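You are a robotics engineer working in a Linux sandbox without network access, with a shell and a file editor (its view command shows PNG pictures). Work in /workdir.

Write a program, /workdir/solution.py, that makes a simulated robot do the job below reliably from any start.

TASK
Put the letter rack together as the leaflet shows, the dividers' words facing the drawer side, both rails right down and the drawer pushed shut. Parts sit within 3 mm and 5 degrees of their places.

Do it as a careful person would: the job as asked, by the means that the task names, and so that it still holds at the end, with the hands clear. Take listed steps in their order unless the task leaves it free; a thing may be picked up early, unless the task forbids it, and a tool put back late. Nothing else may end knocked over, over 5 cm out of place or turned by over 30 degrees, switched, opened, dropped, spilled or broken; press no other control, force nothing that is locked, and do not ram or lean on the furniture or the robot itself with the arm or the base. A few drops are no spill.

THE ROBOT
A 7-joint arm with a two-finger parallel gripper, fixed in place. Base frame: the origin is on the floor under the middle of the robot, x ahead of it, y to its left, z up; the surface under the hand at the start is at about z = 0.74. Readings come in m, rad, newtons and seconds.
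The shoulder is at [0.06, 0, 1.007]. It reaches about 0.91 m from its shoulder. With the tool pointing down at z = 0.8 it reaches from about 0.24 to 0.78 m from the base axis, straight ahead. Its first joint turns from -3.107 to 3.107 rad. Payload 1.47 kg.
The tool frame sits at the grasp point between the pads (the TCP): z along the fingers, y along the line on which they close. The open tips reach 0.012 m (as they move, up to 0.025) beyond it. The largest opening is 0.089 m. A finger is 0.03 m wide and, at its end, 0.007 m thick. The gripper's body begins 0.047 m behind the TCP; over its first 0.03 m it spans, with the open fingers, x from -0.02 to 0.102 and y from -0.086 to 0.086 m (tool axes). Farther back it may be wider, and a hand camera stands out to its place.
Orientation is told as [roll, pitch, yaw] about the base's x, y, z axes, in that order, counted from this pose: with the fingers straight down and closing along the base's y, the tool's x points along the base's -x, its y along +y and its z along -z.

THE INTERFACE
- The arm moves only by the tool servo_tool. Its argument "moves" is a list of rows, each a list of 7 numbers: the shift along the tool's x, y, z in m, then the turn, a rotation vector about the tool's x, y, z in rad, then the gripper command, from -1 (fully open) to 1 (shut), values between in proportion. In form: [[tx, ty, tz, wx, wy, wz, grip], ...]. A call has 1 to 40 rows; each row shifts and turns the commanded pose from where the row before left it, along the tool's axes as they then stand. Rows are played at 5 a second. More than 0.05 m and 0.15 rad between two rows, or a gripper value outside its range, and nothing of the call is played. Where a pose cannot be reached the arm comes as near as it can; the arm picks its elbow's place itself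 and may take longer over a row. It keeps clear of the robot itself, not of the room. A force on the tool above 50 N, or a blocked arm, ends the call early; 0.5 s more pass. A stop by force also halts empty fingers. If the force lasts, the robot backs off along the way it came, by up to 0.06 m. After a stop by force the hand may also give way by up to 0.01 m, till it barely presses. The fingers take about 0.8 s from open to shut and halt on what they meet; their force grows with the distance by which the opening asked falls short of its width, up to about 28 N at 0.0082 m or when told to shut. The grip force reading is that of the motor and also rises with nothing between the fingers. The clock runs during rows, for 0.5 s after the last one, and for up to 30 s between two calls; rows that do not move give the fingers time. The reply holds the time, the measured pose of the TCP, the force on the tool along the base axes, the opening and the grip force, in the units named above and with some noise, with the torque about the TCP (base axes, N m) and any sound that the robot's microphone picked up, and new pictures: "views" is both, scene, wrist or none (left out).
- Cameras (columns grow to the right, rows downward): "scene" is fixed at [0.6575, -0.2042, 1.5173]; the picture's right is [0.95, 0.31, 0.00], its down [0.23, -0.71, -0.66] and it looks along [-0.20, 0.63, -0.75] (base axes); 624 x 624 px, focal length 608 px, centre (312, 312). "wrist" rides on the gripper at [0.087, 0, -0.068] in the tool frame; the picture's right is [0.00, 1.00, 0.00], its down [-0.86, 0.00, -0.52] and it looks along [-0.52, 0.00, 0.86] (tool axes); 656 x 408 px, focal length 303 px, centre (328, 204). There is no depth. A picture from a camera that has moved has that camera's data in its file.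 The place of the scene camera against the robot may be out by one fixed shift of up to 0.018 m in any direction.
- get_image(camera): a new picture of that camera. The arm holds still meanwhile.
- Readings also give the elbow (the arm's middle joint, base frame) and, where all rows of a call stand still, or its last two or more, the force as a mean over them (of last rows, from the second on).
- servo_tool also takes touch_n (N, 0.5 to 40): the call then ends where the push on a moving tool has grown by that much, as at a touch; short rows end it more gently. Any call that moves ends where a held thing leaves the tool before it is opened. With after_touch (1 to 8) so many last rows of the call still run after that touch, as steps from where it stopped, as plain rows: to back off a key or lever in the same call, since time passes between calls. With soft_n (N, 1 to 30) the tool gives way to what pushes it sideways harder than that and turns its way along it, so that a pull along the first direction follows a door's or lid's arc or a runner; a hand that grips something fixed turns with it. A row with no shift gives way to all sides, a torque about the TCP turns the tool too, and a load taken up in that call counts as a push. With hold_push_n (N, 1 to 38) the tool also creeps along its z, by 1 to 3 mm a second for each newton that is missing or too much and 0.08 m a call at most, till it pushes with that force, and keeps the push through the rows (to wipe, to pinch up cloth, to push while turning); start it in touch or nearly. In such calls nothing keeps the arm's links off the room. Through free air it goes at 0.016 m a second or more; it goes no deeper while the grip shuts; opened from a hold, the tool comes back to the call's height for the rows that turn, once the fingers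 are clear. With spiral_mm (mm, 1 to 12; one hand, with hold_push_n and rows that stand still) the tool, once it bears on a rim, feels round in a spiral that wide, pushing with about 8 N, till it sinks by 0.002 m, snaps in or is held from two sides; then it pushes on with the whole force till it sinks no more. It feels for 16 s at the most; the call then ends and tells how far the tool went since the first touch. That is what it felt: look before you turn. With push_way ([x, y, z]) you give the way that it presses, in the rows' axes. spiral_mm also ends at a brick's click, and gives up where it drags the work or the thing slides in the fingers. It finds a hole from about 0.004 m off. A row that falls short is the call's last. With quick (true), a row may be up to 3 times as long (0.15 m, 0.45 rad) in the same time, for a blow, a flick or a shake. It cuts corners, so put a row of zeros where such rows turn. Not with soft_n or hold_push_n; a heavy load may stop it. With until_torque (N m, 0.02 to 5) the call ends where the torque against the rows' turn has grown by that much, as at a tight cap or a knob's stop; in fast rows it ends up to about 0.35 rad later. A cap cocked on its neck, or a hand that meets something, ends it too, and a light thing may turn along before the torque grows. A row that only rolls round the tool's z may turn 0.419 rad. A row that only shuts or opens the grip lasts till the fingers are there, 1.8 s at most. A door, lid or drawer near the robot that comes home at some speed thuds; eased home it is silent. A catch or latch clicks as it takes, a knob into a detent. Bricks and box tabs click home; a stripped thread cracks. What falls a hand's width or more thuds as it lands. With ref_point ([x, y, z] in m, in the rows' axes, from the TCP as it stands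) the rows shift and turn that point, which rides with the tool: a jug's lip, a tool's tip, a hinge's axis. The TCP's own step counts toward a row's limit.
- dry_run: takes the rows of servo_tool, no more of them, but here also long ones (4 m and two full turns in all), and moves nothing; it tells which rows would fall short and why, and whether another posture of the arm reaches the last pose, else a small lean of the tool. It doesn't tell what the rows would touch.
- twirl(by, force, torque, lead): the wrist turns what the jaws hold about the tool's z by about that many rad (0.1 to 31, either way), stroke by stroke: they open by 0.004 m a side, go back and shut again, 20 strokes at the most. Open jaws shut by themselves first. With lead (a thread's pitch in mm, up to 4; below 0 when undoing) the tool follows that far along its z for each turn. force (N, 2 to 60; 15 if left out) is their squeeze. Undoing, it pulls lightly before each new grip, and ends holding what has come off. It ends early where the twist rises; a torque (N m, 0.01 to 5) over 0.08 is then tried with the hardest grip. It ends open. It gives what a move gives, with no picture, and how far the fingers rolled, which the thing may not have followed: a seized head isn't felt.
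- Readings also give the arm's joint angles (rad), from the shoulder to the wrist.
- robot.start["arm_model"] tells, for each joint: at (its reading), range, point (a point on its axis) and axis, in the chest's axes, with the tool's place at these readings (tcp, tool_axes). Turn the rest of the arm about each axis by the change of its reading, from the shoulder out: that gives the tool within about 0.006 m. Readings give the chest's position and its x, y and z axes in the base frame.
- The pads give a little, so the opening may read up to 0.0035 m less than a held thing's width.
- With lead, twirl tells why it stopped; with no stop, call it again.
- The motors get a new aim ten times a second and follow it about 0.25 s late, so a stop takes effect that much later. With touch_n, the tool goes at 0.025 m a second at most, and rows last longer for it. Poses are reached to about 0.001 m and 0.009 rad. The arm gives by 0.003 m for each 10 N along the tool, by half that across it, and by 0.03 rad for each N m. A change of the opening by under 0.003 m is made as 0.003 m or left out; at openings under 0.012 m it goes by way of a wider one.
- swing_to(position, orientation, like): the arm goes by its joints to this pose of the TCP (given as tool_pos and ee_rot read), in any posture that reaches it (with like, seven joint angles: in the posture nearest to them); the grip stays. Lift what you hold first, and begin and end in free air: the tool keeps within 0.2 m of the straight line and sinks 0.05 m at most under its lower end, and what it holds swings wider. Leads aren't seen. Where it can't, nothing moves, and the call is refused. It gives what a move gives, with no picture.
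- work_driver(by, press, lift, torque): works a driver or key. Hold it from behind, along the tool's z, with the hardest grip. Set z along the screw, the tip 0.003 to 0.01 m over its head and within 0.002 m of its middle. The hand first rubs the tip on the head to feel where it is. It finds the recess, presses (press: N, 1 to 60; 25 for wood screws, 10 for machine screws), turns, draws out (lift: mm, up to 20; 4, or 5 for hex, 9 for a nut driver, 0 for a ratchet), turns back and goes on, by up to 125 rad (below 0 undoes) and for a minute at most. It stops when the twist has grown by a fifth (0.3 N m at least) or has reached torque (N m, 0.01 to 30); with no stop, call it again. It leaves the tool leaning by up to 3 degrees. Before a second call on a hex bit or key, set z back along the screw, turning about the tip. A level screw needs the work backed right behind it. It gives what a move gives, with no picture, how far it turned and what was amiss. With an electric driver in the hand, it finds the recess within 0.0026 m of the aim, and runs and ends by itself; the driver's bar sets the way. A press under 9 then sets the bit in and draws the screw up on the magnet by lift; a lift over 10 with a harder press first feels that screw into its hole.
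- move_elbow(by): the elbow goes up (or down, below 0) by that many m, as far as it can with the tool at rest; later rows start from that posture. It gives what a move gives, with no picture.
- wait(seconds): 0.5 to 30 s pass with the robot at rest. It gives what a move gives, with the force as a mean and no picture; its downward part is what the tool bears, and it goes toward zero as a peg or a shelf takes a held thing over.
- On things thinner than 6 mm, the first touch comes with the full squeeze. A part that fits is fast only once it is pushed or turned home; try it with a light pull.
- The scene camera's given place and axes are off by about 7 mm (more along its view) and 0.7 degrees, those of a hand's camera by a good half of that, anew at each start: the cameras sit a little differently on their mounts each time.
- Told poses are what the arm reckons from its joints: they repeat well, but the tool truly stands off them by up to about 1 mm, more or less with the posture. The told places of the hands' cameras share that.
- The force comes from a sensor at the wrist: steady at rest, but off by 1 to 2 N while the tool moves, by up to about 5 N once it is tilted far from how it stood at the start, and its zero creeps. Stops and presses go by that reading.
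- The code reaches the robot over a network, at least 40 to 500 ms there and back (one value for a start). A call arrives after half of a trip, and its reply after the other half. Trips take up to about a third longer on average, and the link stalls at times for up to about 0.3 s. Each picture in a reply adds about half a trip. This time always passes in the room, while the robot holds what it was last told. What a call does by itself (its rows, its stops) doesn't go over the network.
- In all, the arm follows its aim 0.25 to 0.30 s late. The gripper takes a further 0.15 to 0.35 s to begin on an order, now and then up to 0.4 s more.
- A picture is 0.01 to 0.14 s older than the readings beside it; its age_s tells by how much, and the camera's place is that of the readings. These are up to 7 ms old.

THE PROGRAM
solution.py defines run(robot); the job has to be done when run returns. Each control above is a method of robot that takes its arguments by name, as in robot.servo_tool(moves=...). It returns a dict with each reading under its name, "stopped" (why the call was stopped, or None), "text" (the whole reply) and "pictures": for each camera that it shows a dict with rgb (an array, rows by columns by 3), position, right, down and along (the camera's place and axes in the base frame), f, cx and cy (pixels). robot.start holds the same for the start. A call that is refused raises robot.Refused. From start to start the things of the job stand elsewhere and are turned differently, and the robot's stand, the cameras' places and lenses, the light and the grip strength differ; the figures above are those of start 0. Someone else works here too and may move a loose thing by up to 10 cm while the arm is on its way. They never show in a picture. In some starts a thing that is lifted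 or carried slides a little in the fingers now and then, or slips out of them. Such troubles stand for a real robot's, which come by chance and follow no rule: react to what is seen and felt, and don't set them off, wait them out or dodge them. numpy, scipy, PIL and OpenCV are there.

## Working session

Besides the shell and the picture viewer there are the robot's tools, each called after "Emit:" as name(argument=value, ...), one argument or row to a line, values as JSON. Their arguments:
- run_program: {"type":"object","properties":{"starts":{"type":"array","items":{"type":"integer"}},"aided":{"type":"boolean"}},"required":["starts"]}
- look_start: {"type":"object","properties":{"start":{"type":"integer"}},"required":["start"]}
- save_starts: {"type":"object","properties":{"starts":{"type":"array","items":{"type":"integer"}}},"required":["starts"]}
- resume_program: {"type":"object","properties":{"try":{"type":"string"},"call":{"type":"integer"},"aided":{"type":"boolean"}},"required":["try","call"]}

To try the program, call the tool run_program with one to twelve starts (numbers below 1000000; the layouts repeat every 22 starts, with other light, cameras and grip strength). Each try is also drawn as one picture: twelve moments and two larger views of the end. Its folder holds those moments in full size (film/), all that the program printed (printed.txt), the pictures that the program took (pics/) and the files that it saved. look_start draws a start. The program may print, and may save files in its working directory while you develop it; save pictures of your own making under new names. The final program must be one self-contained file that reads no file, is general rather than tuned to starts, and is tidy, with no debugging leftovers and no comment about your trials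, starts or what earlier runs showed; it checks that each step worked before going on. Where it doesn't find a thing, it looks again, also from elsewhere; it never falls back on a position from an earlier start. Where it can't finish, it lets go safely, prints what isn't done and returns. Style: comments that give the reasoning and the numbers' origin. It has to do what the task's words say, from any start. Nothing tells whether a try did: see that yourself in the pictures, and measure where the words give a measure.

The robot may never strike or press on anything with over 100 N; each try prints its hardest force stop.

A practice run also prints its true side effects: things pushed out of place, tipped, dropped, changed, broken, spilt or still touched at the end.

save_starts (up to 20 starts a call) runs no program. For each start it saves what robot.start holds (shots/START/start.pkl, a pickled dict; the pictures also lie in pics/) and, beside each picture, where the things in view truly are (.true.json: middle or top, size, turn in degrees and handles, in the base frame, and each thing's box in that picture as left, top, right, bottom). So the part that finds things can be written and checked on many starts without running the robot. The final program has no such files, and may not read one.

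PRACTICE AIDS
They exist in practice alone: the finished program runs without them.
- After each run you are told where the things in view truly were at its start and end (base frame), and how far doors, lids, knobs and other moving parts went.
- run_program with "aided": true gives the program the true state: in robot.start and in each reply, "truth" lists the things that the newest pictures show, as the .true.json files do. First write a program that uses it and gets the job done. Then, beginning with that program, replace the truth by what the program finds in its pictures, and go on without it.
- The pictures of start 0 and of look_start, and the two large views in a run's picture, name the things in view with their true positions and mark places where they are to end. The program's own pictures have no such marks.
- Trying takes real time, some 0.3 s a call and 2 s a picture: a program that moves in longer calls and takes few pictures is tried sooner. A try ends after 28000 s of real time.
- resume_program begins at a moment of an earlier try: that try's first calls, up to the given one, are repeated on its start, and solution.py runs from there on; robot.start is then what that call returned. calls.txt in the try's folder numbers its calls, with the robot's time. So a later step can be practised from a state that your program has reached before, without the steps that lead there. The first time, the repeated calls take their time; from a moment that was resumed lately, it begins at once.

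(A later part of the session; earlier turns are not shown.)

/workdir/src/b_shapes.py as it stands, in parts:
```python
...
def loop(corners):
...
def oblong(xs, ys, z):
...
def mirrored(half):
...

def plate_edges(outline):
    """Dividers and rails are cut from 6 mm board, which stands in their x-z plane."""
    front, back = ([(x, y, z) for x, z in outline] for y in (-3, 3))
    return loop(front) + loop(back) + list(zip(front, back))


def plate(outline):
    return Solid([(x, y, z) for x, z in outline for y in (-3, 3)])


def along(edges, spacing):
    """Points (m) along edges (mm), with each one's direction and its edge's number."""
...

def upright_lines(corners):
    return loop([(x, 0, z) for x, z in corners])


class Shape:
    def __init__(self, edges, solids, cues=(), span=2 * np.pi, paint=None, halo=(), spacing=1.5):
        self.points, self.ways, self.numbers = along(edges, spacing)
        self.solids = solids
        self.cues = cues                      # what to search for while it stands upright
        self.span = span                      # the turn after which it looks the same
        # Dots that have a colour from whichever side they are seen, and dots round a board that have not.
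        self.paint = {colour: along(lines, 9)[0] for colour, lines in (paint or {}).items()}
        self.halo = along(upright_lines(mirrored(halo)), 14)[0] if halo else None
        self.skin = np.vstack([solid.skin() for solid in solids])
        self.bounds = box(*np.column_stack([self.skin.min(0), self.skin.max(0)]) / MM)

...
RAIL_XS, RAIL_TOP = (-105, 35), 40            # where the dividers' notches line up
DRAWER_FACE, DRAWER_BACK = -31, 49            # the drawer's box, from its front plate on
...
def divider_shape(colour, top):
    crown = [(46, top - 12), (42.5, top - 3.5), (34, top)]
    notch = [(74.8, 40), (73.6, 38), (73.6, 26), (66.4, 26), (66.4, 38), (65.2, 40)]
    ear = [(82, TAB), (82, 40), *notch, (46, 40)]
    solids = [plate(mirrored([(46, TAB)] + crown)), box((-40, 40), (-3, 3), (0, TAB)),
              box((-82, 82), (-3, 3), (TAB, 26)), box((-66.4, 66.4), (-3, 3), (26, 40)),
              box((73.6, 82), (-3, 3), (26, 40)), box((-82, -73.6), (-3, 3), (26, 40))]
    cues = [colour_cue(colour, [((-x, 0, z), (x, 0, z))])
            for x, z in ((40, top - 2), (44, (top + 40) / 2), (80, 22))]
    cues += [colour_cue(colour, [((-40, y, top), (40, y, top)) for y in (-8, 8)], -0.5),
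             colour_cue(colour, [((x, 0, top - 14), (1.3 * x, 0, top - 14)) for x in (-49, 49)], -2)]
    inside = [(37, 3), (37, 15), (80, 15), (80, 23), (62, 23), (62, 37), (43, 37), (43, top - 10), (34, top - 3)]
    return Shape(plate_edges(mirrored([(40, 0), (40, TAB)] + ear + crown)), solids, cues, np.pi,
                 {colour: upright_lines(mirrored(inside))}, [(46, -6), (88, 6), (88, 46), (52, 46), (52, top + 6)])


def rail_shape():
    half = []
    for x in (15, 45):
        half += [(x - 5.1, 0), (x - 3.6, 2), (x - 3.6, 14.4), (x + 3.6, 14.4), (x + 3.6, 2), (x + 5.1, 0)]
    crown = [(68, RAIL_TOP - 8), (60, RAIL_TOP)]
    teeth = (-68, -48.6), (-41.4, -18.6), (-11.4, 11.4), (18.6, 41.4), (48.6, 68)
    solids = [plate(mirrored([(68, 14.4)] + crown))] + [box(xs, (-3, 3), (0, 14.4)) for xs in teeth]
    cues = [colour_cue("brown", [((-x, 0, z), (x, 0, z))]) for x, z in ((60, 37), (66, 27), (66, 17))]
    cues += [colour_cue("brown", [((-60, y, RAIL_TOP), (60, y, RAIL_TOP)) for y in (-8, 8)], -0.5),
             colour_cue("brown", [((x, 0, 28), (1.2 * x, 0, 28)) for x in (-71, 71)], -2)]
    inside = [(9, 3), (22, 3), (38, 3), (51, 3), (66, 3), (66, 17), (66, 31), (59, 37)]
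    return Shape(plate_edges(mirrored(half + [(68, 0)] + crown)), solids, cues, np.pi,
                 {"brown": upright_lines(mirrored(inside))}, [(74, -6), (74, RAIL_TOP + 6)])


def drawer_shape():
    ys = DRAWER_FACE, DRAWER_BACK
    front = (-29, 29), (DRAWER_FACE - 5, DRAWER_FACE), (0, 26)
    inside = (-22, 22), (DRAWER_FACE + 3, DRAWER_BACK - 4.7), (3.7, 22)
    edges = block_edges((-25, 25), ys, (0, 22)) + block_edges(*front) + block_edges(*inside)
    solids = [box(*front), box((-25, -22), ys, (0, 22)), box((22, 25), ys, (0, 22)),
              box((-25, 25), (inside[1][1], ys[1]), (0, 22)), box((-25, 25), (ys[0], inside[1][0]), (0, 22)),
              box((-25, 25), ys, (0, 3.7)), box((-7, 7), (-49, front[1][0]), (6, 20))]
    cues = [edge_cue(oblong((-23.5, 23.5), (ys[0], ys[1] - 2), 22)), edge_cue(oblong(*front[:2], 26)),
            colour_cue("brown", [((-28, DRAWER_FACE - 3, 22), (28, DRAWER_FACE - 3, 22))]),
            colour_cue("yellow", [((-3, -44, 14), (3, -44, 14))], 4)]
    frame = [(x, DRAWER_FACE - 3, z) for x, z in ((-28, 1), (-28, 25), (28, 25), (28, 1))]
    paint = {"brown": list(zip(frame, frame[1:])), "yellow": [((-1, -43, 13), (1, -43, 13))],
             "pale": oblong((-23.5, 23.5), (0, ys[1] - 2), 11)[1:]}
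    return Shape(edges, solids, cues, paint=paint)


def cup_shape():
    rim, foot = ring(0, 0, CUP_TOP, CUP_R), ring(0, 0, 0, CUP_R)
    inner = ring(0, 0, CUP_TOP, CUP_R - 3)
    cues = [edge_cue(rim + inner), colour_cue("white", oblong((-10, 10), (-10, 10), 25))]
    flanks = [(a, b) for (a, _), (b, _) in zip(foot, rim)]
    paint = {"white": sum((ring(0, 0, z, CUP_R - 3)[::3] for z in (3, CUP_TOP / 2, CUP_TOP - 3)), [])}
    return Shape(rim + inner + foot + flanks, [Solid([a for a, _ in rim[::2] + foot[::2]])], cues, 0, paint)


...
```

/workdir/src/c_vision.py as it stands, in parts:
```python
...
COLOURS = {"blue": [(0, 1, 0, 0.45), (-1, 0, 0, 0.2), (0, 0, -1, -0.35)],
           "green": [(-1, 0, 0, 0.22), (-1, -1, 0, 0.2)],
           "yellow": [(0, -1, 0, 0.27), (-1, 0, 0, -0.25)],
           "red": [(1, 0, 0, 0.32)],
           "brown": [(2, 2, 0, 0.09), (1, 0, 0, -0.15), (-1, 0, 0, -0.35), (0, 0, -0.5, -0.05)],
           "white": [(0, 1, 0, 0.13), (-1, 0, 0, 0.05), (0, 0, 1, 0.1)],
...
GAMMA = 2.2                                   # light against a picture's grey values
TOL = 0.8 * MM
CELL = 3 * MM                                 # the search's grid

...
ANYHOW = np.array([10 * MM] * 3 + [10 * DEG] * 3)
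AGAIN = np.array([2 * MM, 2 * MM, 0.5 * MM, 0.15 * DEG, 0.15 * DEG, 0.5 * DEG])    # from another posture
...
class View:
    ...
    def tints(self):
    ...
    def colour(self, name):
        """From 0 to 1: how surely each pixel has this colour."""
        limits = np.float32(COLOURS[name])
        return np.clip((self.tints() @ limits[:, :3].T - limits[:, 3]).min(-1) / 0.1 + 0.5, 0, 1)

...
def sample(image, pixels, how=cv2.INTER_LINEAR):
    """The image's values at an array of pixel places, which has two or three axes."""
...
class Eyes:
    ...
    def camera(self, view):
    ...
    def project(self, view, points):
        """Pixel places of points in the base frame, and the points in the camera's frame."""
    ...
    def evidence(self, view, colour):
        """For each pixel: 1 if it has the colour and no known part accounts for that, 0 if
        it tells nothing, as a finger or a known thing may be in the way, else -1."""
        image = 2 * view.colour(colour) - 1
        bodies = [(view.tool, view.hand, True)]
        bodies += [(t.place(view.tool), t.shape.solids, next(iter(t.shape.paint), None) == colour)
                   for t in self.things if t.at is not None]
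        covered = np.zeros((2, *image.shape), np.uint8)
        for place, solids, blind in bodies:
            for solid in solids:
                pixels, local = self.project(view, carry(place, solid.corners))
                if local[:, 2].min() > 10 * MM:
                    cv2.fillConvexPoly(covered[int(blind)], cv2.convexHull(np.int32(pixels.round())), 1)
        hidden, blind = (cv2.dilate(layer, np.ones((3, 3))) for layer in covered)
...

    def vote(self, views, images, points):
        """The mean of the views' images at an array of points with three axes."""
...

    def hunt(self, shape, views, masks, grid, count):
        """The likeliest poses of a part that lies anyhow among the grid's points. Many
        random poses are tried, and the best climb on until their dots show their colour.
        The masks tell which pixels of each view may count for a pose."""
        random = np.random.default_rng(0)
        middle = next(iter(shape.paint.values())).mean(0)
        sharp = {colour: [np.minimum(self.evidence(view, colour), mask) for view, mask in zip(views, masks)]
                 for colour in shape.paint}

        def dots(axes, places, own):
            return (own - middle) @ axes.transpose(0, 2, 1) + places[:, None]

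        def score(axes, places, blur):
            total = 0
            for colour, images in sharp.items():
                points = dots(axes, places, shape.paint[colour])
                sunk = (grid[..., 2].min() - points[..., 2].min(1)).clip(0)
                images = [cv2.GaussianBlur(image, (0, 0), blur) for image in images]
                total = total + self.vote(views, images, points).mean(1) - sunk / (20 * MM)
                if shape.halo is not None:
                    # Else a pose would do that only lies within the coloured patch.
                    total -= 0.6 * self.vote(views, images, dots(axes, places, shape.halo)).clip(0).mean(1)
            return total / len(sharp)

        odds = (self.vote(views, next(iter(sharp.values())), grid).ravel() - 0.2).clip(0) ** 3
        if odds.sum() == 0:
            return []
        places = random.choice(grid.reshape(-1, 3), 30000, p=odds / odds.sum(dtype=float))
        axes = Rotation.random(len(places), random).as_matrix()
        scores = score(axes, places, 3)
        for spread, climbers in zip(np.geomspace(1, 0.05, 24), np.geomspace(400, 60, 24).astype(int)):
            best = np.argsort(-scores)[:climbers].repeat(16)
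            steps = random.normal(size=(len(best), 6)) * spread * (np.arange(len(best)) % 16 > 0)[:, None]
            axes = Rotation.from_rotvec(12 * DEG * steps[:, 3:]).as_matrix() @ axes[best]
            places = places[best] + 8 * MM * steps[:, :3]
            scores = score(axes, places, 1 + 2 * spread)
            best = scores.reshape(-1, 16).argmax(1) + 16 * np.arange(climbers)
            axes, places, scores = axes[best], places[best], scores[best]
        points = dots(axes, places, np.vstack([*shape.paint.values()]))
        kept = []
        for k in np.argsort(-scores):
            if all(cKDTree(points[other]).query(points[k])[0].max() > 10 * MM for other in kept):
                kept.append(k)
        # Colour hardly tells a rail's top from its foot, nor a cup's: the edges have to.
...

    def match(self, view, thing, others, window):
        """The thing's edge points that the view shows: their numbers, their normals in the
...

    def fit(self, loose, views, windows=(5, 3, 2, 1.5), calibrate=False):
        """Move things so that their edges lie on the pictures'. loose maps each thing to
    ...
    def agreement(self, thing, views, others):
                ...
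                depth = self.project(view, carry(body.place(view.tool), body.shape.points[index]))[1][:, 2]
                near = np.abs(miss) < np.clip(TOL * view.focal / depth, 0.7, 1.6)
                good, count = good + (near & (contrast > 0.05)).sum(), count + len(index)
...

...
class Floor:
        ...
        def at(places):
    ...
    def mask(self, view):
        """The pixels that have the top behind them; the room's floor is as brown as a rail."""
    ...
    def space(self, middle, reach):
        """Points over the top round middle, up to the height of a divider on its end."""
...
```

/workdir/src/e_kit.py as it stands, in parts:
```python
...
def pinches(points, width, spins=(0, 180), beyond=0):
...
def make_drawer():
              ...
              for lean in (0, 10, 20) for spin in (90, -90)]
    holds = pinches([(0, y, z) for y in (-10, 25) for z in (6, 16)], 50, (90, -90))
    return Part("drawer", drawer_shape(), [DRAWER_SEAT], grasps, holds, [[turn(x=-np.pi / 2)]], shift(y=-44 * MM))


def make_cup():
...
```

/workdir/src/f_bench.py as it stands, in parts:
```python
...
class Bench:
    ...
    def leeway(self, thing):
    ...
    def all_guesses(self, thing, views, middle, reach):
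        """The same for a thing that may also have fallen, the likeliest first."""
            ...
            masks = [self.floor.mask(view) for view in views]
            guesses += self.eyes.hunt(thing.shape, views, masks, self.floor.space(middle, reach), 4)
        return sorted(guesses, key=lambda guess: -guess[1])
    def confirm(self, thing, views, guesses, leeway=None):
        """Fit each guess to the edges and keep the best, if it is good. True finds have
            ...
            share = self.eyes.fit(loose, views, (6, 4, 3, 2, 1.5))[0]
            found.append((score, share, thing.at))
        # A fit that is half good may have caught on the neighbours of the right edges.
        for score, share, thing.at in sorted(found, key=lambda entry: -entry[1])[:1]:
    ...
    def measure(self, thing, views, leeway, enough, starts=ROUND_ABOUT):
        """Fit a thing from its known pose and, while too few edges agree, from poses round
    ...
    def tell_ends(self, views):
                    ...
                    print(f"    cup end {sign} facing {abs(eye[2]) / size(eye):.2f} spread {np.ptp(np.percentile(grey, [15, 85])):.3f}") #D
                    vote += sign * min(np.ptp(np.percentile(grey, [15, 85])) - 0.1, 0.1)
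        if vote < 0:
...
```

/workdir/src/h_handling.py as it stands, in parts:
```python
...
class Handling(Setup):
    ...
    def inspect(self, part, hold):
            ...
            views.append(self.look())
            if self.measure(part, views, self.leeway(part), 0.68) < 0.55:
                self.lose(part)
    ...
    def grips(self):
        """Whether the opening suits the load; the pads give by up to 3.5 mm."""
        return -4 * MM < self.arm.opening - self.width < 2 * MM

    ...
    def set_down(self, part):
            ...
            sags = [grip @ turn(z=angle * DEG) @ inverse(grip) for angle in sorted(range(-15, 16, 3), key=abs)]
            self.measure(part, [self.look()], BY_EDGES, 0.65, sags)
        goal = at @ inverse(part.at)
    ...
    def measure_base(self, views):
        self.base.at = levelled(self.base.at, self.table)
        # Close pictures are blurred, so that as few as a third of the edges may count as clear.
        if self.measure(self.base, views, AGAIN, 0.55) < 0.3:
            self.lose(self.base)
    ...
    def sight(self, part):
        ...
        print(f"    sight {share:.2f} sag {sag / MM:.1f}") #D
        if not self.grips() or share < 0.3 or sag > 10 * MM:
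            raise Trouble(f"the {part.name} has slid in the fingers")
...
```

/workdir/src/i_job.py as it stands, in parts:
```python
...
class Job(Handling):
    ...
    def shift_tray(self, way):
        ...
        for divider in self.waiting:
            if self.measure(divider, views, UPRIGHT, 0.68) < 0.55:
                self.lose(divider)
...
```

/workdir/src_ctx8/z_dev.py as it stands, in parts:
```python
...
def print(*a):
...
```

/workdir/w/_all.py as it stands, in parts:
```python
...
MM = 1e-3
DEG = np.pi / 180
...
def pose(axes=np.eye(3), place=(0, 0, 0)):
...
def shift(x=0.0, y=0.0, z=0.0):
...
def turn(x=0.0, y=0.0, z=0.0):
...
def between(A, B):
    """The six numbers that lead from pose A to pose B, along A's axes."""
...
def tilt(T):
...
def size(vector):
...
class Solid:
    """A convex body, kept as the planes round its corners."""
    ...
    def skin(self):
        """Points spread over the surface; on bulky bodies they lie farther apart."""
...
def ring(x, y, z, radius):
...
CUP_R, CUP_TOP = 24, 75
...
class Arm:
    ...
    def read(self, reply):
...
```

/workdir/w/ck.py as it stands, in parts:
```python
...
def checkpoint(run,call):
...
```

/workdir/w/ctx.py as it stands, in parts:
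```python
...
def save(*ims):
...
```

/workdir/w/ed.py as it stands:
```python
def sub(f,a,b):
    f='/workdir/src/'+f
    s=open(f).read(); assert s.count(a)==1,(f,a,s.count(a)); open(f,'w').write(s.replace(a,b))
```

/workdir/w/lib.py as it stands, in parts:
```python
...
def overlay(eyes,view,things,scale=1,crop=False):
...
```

```bash
cd /workdir/w; python - <<'E'
from ed import sub
sub('c_vision.py','TOL = 0.8 * MM\n','')
sub('c_vision.py','np.clip(TOL * view','np.clip(0.8 * MM * view')
sub('h_handling.py','''        # Close pictures are blurred, so that as few as a third of the edges may count as clear.
        if self.measure(self.base, views, AGAIN, 0.55) < 0.3:''','''        if self.measure(self.base, views, AGAIN, 0.72) < 0.45:''')
sub('h_handling.py','self.leeway(part), 0.68) < 0.55:','self.leeway(part), 0.72) < 0.58:')
sub('h_handling.py','share < 0.3 or sag','share < 0.35 or sag')
sub('h_handling.py','BY_EDGES, 0.65, sags','BY_EDGES, 0.8, sags')
sub('h_handling.py','''        """Whether the opening suits the load; the pads give by up to 3.5 mm."""
        return -4 * MM < self.arm.opening - self.width < 2 * MM''','''        """Whether the opening suits the load; the pads give by up to 3.5 mm."""
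        return max(self.width - 4 * MM, 1 * MM) < self.arm.opening < self.width + 2 * MM''')
sub('i_job.py','UPRIGHT, 0.68) < 0.55:','UPRIGHT, 0.72) < 0.58:')
sub('f_bench.py','- 0.1, 0.1)','- 0.2, 0.2)')
sub('b_shapes.py','self.halo = along(upright_lines(mirrored(halo)), 14)[0] if halo else None','self.halo = along(halo, 14)[0] if halo else None')
sub('b_shapes.py','''def upright_lines(corners):
    return loop([(x, 0, z) for x, z in corners])''','''def outline(half, y=0):
    return loop([(x, y, z) for x, z in mirrored(half)])''')
sub('b_shapes.py','''{colour: upright_lines(mirrored(inside))}, [(46, -6), (88, 6), (88, 46), (52, 46), (52, top + 6)])''','''{colour: outline(inside)}, outline([(46, -6), (88, 6), (88, 46), (52, 46), (52, top + 6)]))''')
sub('b_shapes.py','''{"brown": upright_lines(mirrored(inside))}, [(74, -6), (74, RAIL_TOP + 6)])''','''{"brown": outline(inside)}, outline([(74, -6), (74, RAIL_TOP + 6)]))''')
sub('b_shapes.py','''def plate_edges(outline):
    """Dividers and rails are cut from 6 mm board, which stands in their x-z plane."""
    front, back = ([(x, y, z) for x, z in outline] for y in (-3, 3))''','''def plate_edges(corners):
    """Dividers and rails are cut from 6 mm board, which stands in their x-z plane."""
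    front, back = ([(x, y, z) for x, z in corners] for y in (-3, 3))''')
sub('b_shapes.py','''def plate(outline):
    return Solid([(x, y, z) for x, z in outline for y in (-3, 3)])''','''def plate(corners):
    return Solid([(x, y, z) for x, z in corners for y in (-3, 3)])''')
sub('b_shapes.py','''    frame = [(x, DRAWER_FACE - 3, z) for x, z in ((-28, 1), (-28, 25), (28, 25), (28, 1))]
    paint = {"brown": list(zip(frame, frame[1:])), "yellow": [((-1, -43, 13), (1, -43, 13))],
             "pale": oblong((-23.5, 23.5), (0, ys[1] - 2), 11)[1:]}
    return Shape(edges, solids, cues, paint=paint)''','''    paint = {"brown": outline([(27, 2), (27, 24)], DRAWER_FACE - 4), "yellow": [((-1, -46, 13), (1, -46, 13))],
             "pale": oblong((-23.5, 23.5), (0, ys[1] - 2), 11)[1:]}
    return Shape(edges, solids, cues, paint=paint, halo=outline([(35, -6), (35, 32)], DRAWER_FACE - 3))''')
sub('c_vision.py','''                if shape.halo is not None:
''','''                if shape.halo is not None and colour == main:
''')
sub('c_vision.py','''        middle = next(iter(shape.paint.values())).mean(0)
''','''        main = next(iter(shape.paint))
        middle = shape.paint[main].mean(0)
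''')
sub('c_vision.py','next(iter(sharp.values()))','sharp[main]')
sub('e_kit.py','''50, (90, -90))
''','''50, (90, -90))
    # Hemmed in, it can still be taken by a wall.
    holds += pinches([(x, 12, 12) for x in (-23.5, 23.5)], 3, (90, -90)) + pinches([(0, DRAWER_BACK - 2.4, 12)], 4.7)
''')
E
cat > t15.py <<'E'
from ck import *
import lib
cases=[('027',25,54,'drawer'),('027',25,81,'drawer'),('027',26,37,'drawer'),('027',36,48,'drawer'),('027',33,80,'drawer'),('027',29,59,'drawer')]
for run,st,c,name in cases:
    steps=[int(l.split()[0]) for l in open(f'/workdir/runs/{run}_start{st}/dev.txt') if 'STEP find' in l and int(l.split()[0])<c]
    L,J,view,state=checkpoint(f'{run}_start{st}',steps[-1])
    f=[f for f in L['fits'] if f['call']>=c and len(f['views'])==3][0]; views=[view(v) for v in f['views']]
    t=[t for t in J.things if t.name==name][0]; mid=f['before'][name][0][:3,3]
    t.at=None; t0=time.time()
    g=J.eyes.hunt(t.shape,views,[J.floor.mask(v) for v in views],J.floor.space(mid,.2),4)
    qs=[]
    for T,s in g:
        t.at=T; qs.append((J.eyes.fit({t:ANYHOW},views,(6,4,3,2,1.5))[0],s,tilt(t.at)/DEG,size(between(T,t.at)[3:])/DEG))
    print(st,c,' | '.join('%.2f %.2f %.0f %.0f'%q for q in qs),flush=True)
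    if st==25 and c==54:
        t.at=g[0][0]; ims=[overlay(J.eyes,v,[t],3,True) for v in views]; t.at=None
        for col in t.shape.paint:
            for v in views:
                p=J.eyes.project(v,g[0][0][:3,3])[0].astype(int); e=J.eyes.evidence(v,col)[p[1]-45:p[1]+45,p[0]-70:p[0]+70]
                ims.append(np.dstack([cv2.resize(np.uint8(127+127*e),None,fx=3,fy=3)]*3))
        save(*ims)
E
python t15.py
```

```text
25 54 0.21 0.66 84 4 | 0.26 0.66 99 6 | 0.24 0.65 84 2 | 0.29 0.65 94 3 | 0.30 0.64 94 5 | 0.32 0.64 89 6 | 0.22 0.63 115 4 | 0.30 0.63 68 6
25 81 0.27 0.65 89 5 | 0.24 0.65 91 4 | 0.27 0.65 96 3 | 0.22 0.65 82 2 | 0.24 0.65 71 4 | 0.23 0.65 109 3 | 0.27 0.64 81 8 | 0.26 0.64 98 5
26 37 0.17 0.53 112 5 | 0.27 0.53 63 6 | 0.25 0.52 76 8 | 0.16 0.52 100 12 | 0.10 0.52 54 4 | 0.19 0.52 127 9 | 0.16 0.52 72 9 | 0.15 0.52 118 6
36 48 0.19 0.42 103 6 | 0.21 0.42 82 8 | 0.31 0.42 67 4 | 0.30 0.42 110 5 | 0.34 0.42 117 5 | 0.26 0.42 64 2 | 0.23 0.42 70 2 | 0.21 0.42 109 2
33 80 0.75 0.67 180 8 | 0.81 0.67 0 7 | 0.18 0.64 134 5 | 0.20 0.64 49 12 | 0.48 0.63 48 11 | 0.41 0.63 124 3 | 0.16 0.61 137 4 | 0.10 0.61 44 4
29 59 0.42 0.68 4 4 | 0.92 0.68 179 10 | 0.38 0.68 148 10 | 0.39 0.68 17 9
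```

View /workdir/w/o.png

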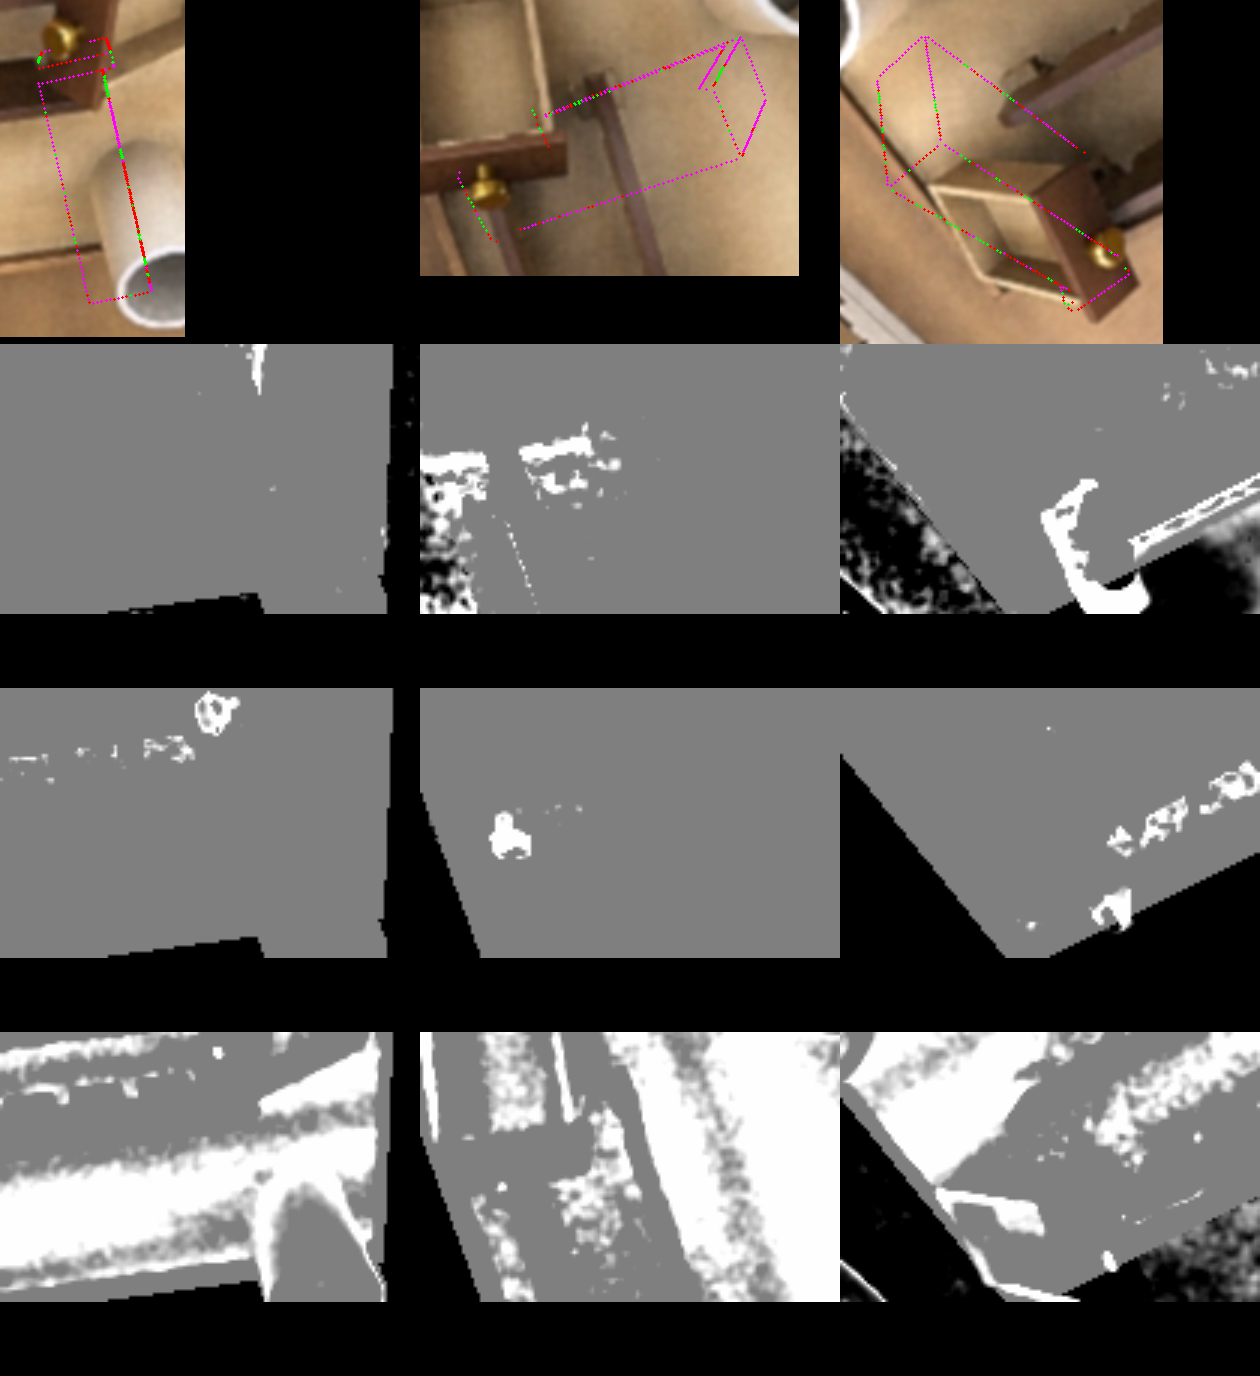

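```bash
cd /workdir/w; python - <<'E'
from ed import sub
sub('c_vision.py','''        """From 0 to 1: how surely each pixel has this colour."""
''','''        """From 0 to 1: how surely each pixel has this colour, or lies on an "edge"."""
        if name == "edge":
            steep = np.hypot(*np.gradient(self.tints()[..., 2]))
            return np.clip(cv2.dilate(steep, np.ones((3, 3))) / 0.08 - 0.3, 0, 1)
''')
sub('c_vision.py','''                   for t in self.things if t.at is not None]
        covered''','''                   for t in self.things if t.at is not None and "tray" not in t.name]
        covered''')
sub('b_shapes.py','''"pale": oblong((-23.5, 23.5), (0, ys[1] - 2), 11)[1:]}''','''"edge": oblong((-24, 24), (ys[0], ys[1] - 1), 22)}''')
E
python t15.py
```

```text
25 54 0.35 0.58 135 6 | 0.36 0.58 40 2 | 0.31 0.50 32 2 | 0.36 0.50 154 5 | 0.41 0.48 136 6 | 0.37 0.48 45 4 | 0.38 0.46 39 5 | 0.44 0.46 141 7
25 81 0.90 0.58 38 15 | 0.79 0.58 140 15 | 0.37 0.57 148 6 | 0.38 0.57 29 6 | 0.29 0.47 42 3 | 0.30 0.47 139 1 | 0.29 0.47 29 4 | 0.32 0.47 151 5
26 37 0.35 0.35 84 2 | 0.15 0.35 99 2 | 0.24 0.35 53 7 | 0.23 0.35 126 7 | 0.27 0.34 102 5 | 0.35 0.34 71 8 | 0.14 0.34 139 4 | 0.19 0.34 35 11
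36 48 0.85 0.55 10 6 | 0.80 0.55 169 3 | 0.85 0.54 10 15 | 0.87 0.54 169 14 | 0.89 0.53 169 14 | 0.63 0.53 16 15 | 0.54 0.48 143 11 | 0.46 0.48 32 6
33 80 0.35 0.64 10 9 | 0.57 0.64 169 9 | 0.47 0.63 5 15 | 0.64 0.63 175 13 | 0.37 0.59 144 4 | 0.36 0.59 37 3 | 0.74 0.59 180 7 | 0.84 0.59 0 8
29 59 0.86 0.52 0 7 | 0.81 0.52 173 2 | 0.92 0.48 179 7 | 0.85 0.48 0 8 | 0.48 0.45 160 5 | 0.62 0.45 24 4 | 0.25 0.29 87 3 | 0.35 0.29 92 4
```

```bash
cd /workdir/w; python - <<'E'
from ed import sub
sub('c_vision.py','.max() > 10 * MM for other in kept','.max() > 6 * MM for other in kept')
sub('f_bench.py','self.floor.space(middle, reach), 4)','self.floor.space(middle, reach), 12)')
sub('f_bench.py','''            found.append((score, share, thing.at))
        # A fit''','''            # A plain underside fits about as well as the top, but things seldom land upside down.
            found.append((score * (0.7 if tilt(thing.at) > 135 * DEG else 1), share, thing.at))
        # A fit''')
E
cat > t15.py <<'E'
from ck import *
import lib
cases=[('027',25,54,'drawer'),('027',25,81,'drawer'),('027',25,108,'drawer'),('027',26,37,'drawer'),('027',36,48,'drawer'),('027',33,80,'drawer'),('027',29,59,'drawer'),('027',23,47,'drawer'),('027',23,108,'pen cup'),('027',23,136,'pen cup'),('027',33,154,'pen cup'),('024',31,396,'pen cup')]
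cases+=[('024',26,270,'first rail'),('024',23,282,'first rail'),('024',23,316,'first rail'),('024',23,55,'blue divider'),('024',23,70,'green divider'),('024',26,127,'red divider'),('024',28,97,'green divider'),('024',28,297,'first rail'),('024',28,377,'second rail'),('024',30,154,'green divider'),('024',31,196,'first rail'),('024',27,71,'blue divider')]
import builtins
for run,st,c,name in cases:
    steps=[int(l.split()[0]) for l in open(f'/workdir/runs/{run}_start{st}/dev.txt') if 'STEP find' in l and int(l.split()[0])<c]
    L,J,view,state=checkpoint(f'{run}_start{st}',steps[-1])
    f=[f for f in L['fits'] if f['call']>=c and len(f['views'])==3][0]; views=[view(v) for v in f['views']]
    t=[t for t in J.things if t.name==name][0]; mid=f['before'][name][0][:3,3]
    t.at=None; t0=time.time(); out=[]; lib.print=lambda *a:out.append(a[0])
    ok=J.confirm(t,views,J.all_guesses(t,views,mid,.2),ANYHOW)
    print(st,c,out[-1],ok and (round(tilt(t.at)/DEG),round((t.at[2,3]-J.table)/MM)),'%.0fs'%(time.time()-t0),flush=True)
E
python t15.py
```

```text
25 54   confirm drawer: [0.21 0.18 0.18 0.18] 0.58 0.36 False 9s
25 81   confirm drawer: [0.52 0.32 0.22 0.15] 0.58 0.90 (38, 36) 8s
25 108   confirm drawer: [0.64 0.63 0.6  0.45] 0.70 0.91 (38, 36) 8s
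26 37   confirm drawer: [0.48 0.47 0.12 0.12] 0.54 0.88 (11, 7) 7s
36 48   confirm drawer: [0.47 0.46 0.46 0.44] 0.55 0.85 (10, 14) 7s
33 80   confirm drawer: [0.49 0.45 0.3  0.29] 0.59 0.84 (0, 46) 9s
29 59   confirm drawer: [0.52 0.51 0.44 0.41] 0.61 0.86 (0, 6) 8s
23 47   confirm drawer: [0.52 0.42 0.1  0.1 ] 0.59 0.89 (0, 0) 7s
23 108   confirm pen cup: [0.19 0.17 0.16 0.15] 0.51 0.36 False 14s
23 136   confirm pen cup: [0.46 0.39 0.34 0.32] 0.57 0.80 (29, 14) 8s
33 154   confirm pen cup: [0.25 0.23 0.18 0.11] 0.39 0.65 (12, 4) 13s
31 396   confirm pen cup: [0.16 0.13 0.12 0.1 ] 0.48 0.32 False 4s
26 270   confirm first rail: [0.78 0.77 0.77 0.49] 0.86 0.91 (90, 74) 7s
23 282   confirm first rail: [0.55 0.54 0.52 0.51] 0.64 0.85 (34, 68) 8s
23 316   confirm first rail: [0.55 0.53 0.52 0.51] 0.65 0.84 (35, 68) 8s
23 55   confirm blue divider: [0.86 0.84 0.81 0.66] 0.98 0.88 (118, 94) 10s
23 70   confirm green divider: [0.41 0.37 0.21 0.16] 0.56 0.74 (10, 8) 9s
26 127   confirm red divider: [0.91 0.84 0.79 0.78] 0.97 0.94 (84, 16) 9s
28 97   confirm green divider: [0.93 0.66 0.61 0.22] 0.98 0.95 (99, 25) 11s
28 297   confirm first rail: [0.46 0.2  0.17 0.16] 0.52 0.89 (8, 13) 8s
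28 377   confirm second rail: [0.53 0.46 0.15 0.13] 0.63 0.85 (1, 6) 9s
30 154   confirm green divider: [0.89 0.87 0.86 0.8 ] 0.99 0.89 (115, 54) 10s
31 196   confirm first rail: [0.6  0.53 0.18 0.18] 0.63 0.95 (0, 0) 9s
27 71   confirm blue divider: [0.61 0.6  0.55 0.51] 0.75 0.81 (90, 3) 11s
```

```bash
cd /workdir/w; cat > t17.py <<'E'
from ck import *
import lib
cases=[('027',23,108),('027',23,136),('027',33,154),('024',31,396),('024',31,413),('027',26,105),('027',36,109)]
name='pen cup'
W0=list(COLOURS['white'])
for run,st,c in cases:
    steps=[int(l.split()[0]) for l in open(f'/workdir/runs/{run}_start{st}/dev.txt') if 'STEP find' in l and int(l.split()[0])<c]
    L,J,view,state=checkpoint(f'{run}_start{st}',steps[-1])
    f=[f for f in L['fits'] if f['call']>=c and len(f['views'])==3][0]; views=[view(v) for v in f['views']]
    t=J.cup; mid=t.last; o=[]; P=dict(t.shape.paint)
    for white,edge in ((W0,1),([(0,1,0,.07),(-1,0,0,.03),(0,0,1,-.1)],0),([(0,1,0,.07),(-1,0,0,.03),(0,0,1,-.1)],1)):
        COLOURS['white']=white; t.shape.paint=dict(P)
        if edge: t.shape.paint['edge']=along(ring(0,0,CUP_TOP,CUP_R-1)[::2],9)[0]
        t.at=None
        g=J.eyes.hunt(t.shape,views,[J.floor.mask(v) for v in views],J.floor.space(mid,.2),6); qs=[]
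        for T,s in g:
            t.at=T; qs.append((J.eyes.fit({t:ANYHOW},views,(6,4,3,2,1.5))[0],s,tilt(t.at)/DEG))
        k=int(np.argmax([q[0] for q in qs])); o.append('#%d %.2f %.2f %3.0f'%(k,*qs[k]))
    print(st,c,' | '.join(o),flush=True)
E
python t17.py
```

```text
23 108 #0 0.97 0.53  30 | #10 0.36 0.69 111 | #0 0.97 0.64  30
23 136 #2 0.96 0.54  30 | #3 0.96 0.68  29 | #0 0.97 0.61  29
33 154 #3 0.84 0.56  22 | #5 0.43 0.47  31 | #2 0.84 0.75  22
31 396 #1 0.98 0.63 157 | #0 0.97 0.66  23 | #10 0.70 0.52  83
31 413 #0 0.73 0.49  85 | #3 0.44 0.36  75 | #7 0.36 0.52  83
26 105 #4 0.52 0.44 110 | #2 0.52 0.60  76 | #0 0.86 0.64   0
36 109 #6 0.40 0.45  99 | #3 0.36 0.58  74 | #3 0.69 0.59 174
```

```bash
cd /workdir/w; sed -i 's/qs.append((J.eyes.fit({t:ANYHOW},views,(6,4,3,2,1.5))\[0\]/J.eyes.fit({t:ANYHOW*2},views,(14,11,8)); qs.append((J.eyes.fit({t:ANYHOW},views,(6,4,3,2,1.5))[0]/; s/o.append(.#%d %.2f %.2f %3.0f.%(k,\*qs\[k\]))/o.append("#%d %.2f %.2f %3.0f n%d"%(k,*qs[k],sum(q[0]>.78 for q in qs)))/' t17.py; python t17.py
```

```text
23 108 #0 0.97 0.53  30 n2 | #11 0.44 0.69  60 n0 | #0 0.97 0.64  30 n2
23 136 #2 0.96 0.54  30 n2 | #1 0.97 0.68  29 n7 | #0 0.96 0.60  30 n2
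33 154 #4 0.86 0.56  22 n5 | #2 0.36 0.48  94 n0 | #8 0.84 0.64  22 n5
31 396 #0 0.97 0.63  23 n1 | #0 0.97 0.66  24 n2 | #7 0.59 0.53  70 n0
31 413 #0 0.68 0.49  79 n0 | #4 0.41 0.35 110 n0 | #5 0.61 0.52  69 n0
26 105 #11 0.61 0.42 100 n0 | #0 0.47 0.61  94 n0 | #0 0.86 0.64   0 n2
36 109 #0 0.46 0.53  99 n0 | #0 0.40 0.58  99 n0 | #0 0.86 0.62   0 n1
```

```bash
cd /workdir/w; python - <<'E'
import re
f='/workdir/src/c_vision.py'; s=open(f).read()
a=s.index('    def vote(self'); b=s.index('    def match(self')
s=s[:a]+'''    def hunt(self, shape, views, masks, grid, count):
        """The likeliest poses of a part that lies anyhow among the grid's points. Many
        random poses are tried, and the best climb on until their dots show their colour.
        The masks tell which pixels of each view may count for a pose."""
        random = np.random.default_rng(0)
        main = next(iter(shape.paint))
        middle = shape.paint[main].mean(0)
        sharp = [{colour: np.minimum(self.evidence(view, colour), mask) for colour in shape.paint}
                 for view, mask in zip(views, masks)]

        def dots(axes, places, own):
            return (own - middle) @ axes.transpose(0, 2, 1) + places[:, None]

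        def score(axes, places, blur):
            total = -(grid[..., 2].min() - dots(axes, places, shape.paint[main])[..., 2].min(1)).clip(0) / (20 * MM)
            for view, images in zip(views, sharp):
                if shape.span == 0:
                    # A round thing turns its x to each camera, so that its outline is at its sides.
                    side = np.cross(axes[..., 2], self.camera(view)[:3, 3] - places)
                    side /= size(side)[:, None]
                    axes = np.stack([np.cross(side, axes[..., 2]), side, axes[..., 2]], -1)

                def shown(colour, own):
                    image = cv2.GaussianBlur(images[colour], (0, 0), blur)
                    return sample(image, self.project(view, dots(axes, places, own))[0])

                # Without the halo any pose would do that lies within the coloured patch.
                total += (np.mean([shown(*entry).mean(1) for entry in shape.paint.items()], 0)
                          - 0.6 * shown(main, shape.halo).clip(0).mean(1)) / len(views)
            return total

        votes = [sample(images[main], self.project(view, grid)[0]) for view, images in zip(views, sharp)]
        odds = (np.mean(votes, 0).ravel() - 0.2).clip(0) ** 3
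        if odds.sum() == 0:
            return []
        places = random.choice(grid.reshape(-1, 3), 30000, p=odds / odds.sum(dtype=float))
        axes = Rotation.random(len(places), random).as_matrix()
        scores = score(axes, places, 3)
        for spread, climbers in zip(np.geomspace(1, 0.05, 24), np.geomspace(400, 60, 24).astype(int)):
            best = np.argsort(-scores)[:climbers].repeat(16)
            steps = random.normal(size=(len(best), 6)) * spread * (np.arange(len(best)) % 16 > 0)[:, None]
            axes = Rotation.from_rotvec(12 * DEG * steps[:, 3:]).as_matrix() @ axes[best]
            places = places[best] + 8 * MM * steps[:, :3]
            scores = score(axes, places, 1 + 2 * spread)
            best = scores.reshape(-1, 16).argmax(1) + 16 * np.arange(climbers)
            axes, places, scores = axes[best], places[best], scores[best]
        points = dots(axes, places, shape.skin[::8])
        kept = []
        for k in np.argsort(-scores):
            if all(cKDTree(points[other]).query(points[k])[0].max() > 12 * MM for other in kept):
                kept.append(k)
        # Colour hardly tells a rail's top from its foot, nor a cup's: the edges have to.
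        return [(pose(axes[k], places[k]) @ turn(y=flip) @ shift(*-middle), scores[k])
                for k in kept[:count] for flip in (0, np.pi)]

'''+s[b:]
s=s.replace("points = dots(axes, places, shape.skin[::8])","points = dots(axes, places, shape.points)").replace(".max() > 12 * MM for other",".max() > 6 * MM for other")
open(f,'w').write(s)
from ed import sub
sub('b_shapes.py','''    paint = {"white": sum((ring(0, 0, z, CUP_R - 3)[::3] for z in (3, CUP_TOP / 2, CUP_TOP - 3)), [])}
    return Shape(rim + inner + foot + flanks, [Solid([a for a, _ in rim[::2] + foot[::2]])], cues, 0, paint)''','''
    def lengthwise(*ys):
        return [((0, y, 0), (0, y, CUP_TOP)) for y in ys]

    paint = {"white": lengthwise(-20, -7, 7, 20),
             "edge": lengthwise(-CUP_R, CUP_R) + rim[::2] + foot[:9:2] + foot[-9::2]}
    return Shape(rim + inner + foot + flanks, [Solid([a for a, _ in rim[::2] + foot[::2]])], cues, 0,
                 paint, lengthwise(-CUP_R - 5, CUP_R + 5))''')
E
cat > t17.py <<'E'
from ck import *
import lib
cases=[('027',23,108),('027',23,136),('027',33,154),('024',31,396),('024',31,413),('027',26,105),('027',36,109)]
name='pen cup'
W0=list(COLOURS['white'])
for run,st,c in cases:
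    steps=[int(l.split()[0]) for l in open(f'/workdir/runs/{run}_start{st}/dev.txt') if 'STEP find' in l and int(l.split()[0])<c]
    L,J,view,state=checkpoint(f'{run}_start{st}',steps[-1])
    f=[f for f in L['fits'] if f['call']>=c and len(f['views'])==3][0]; views=[view(v) for v in f['views']]
    t=J.cup; mid=t.last; o=[]
    for white in (W0,[(0,1,0,.07),(-1,0,0,.03),(0,0,1,-.1)]):
        COLOURS['white']=white
        t.at=None
        g=J.eyes.hunt(t.shape,views,[J.floor.mask(v) for v in views],J.floor.space(mid,.2),6); qs=[]
        for T,s in g:
            t.at=T; qs.append((J.eyes.fit({t:ANYHOW},views,(6,4,3,2,1.5))[0],s,tilt(t.at)/DEG))
        k=int(np.argmax([q[0] for q in qs])); o.append("#%d %.2f %.2f %3.0f n%d/%d"%(k,*qs[k],sum(q[0]>.78 for q in qs),len(qs)))
    print(st,c,' | '.join(o),flush=True)
E
python t17.py
```

```text
23 108 #0 0.97 0.57  30 n2/12 | #0 0.97 0.67  30 n2/2
23 136 #0 0.96 0.57  29 n1/2 | #0 0.96 0.61  29 n2/2
33 154 #0 0.84 0.62  22 n2/2 | #2 0.84 0.63  22 n3/4
31 396 #8 0.35 0.34 147 n0/12 | #8 0.41 0.38 103 n0/12
31 413 #5 0.61 0.34 124 n0/12 | #1 0.50 0.41  91 n0/12
26 105 #0 0.52 0.25  57 n0/12 | #10 0.48 0.23  66 n0/12
36 109 #10 0.50 0.19 155 n0/12 | #0 0.66 0.34  95 n0/12
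```

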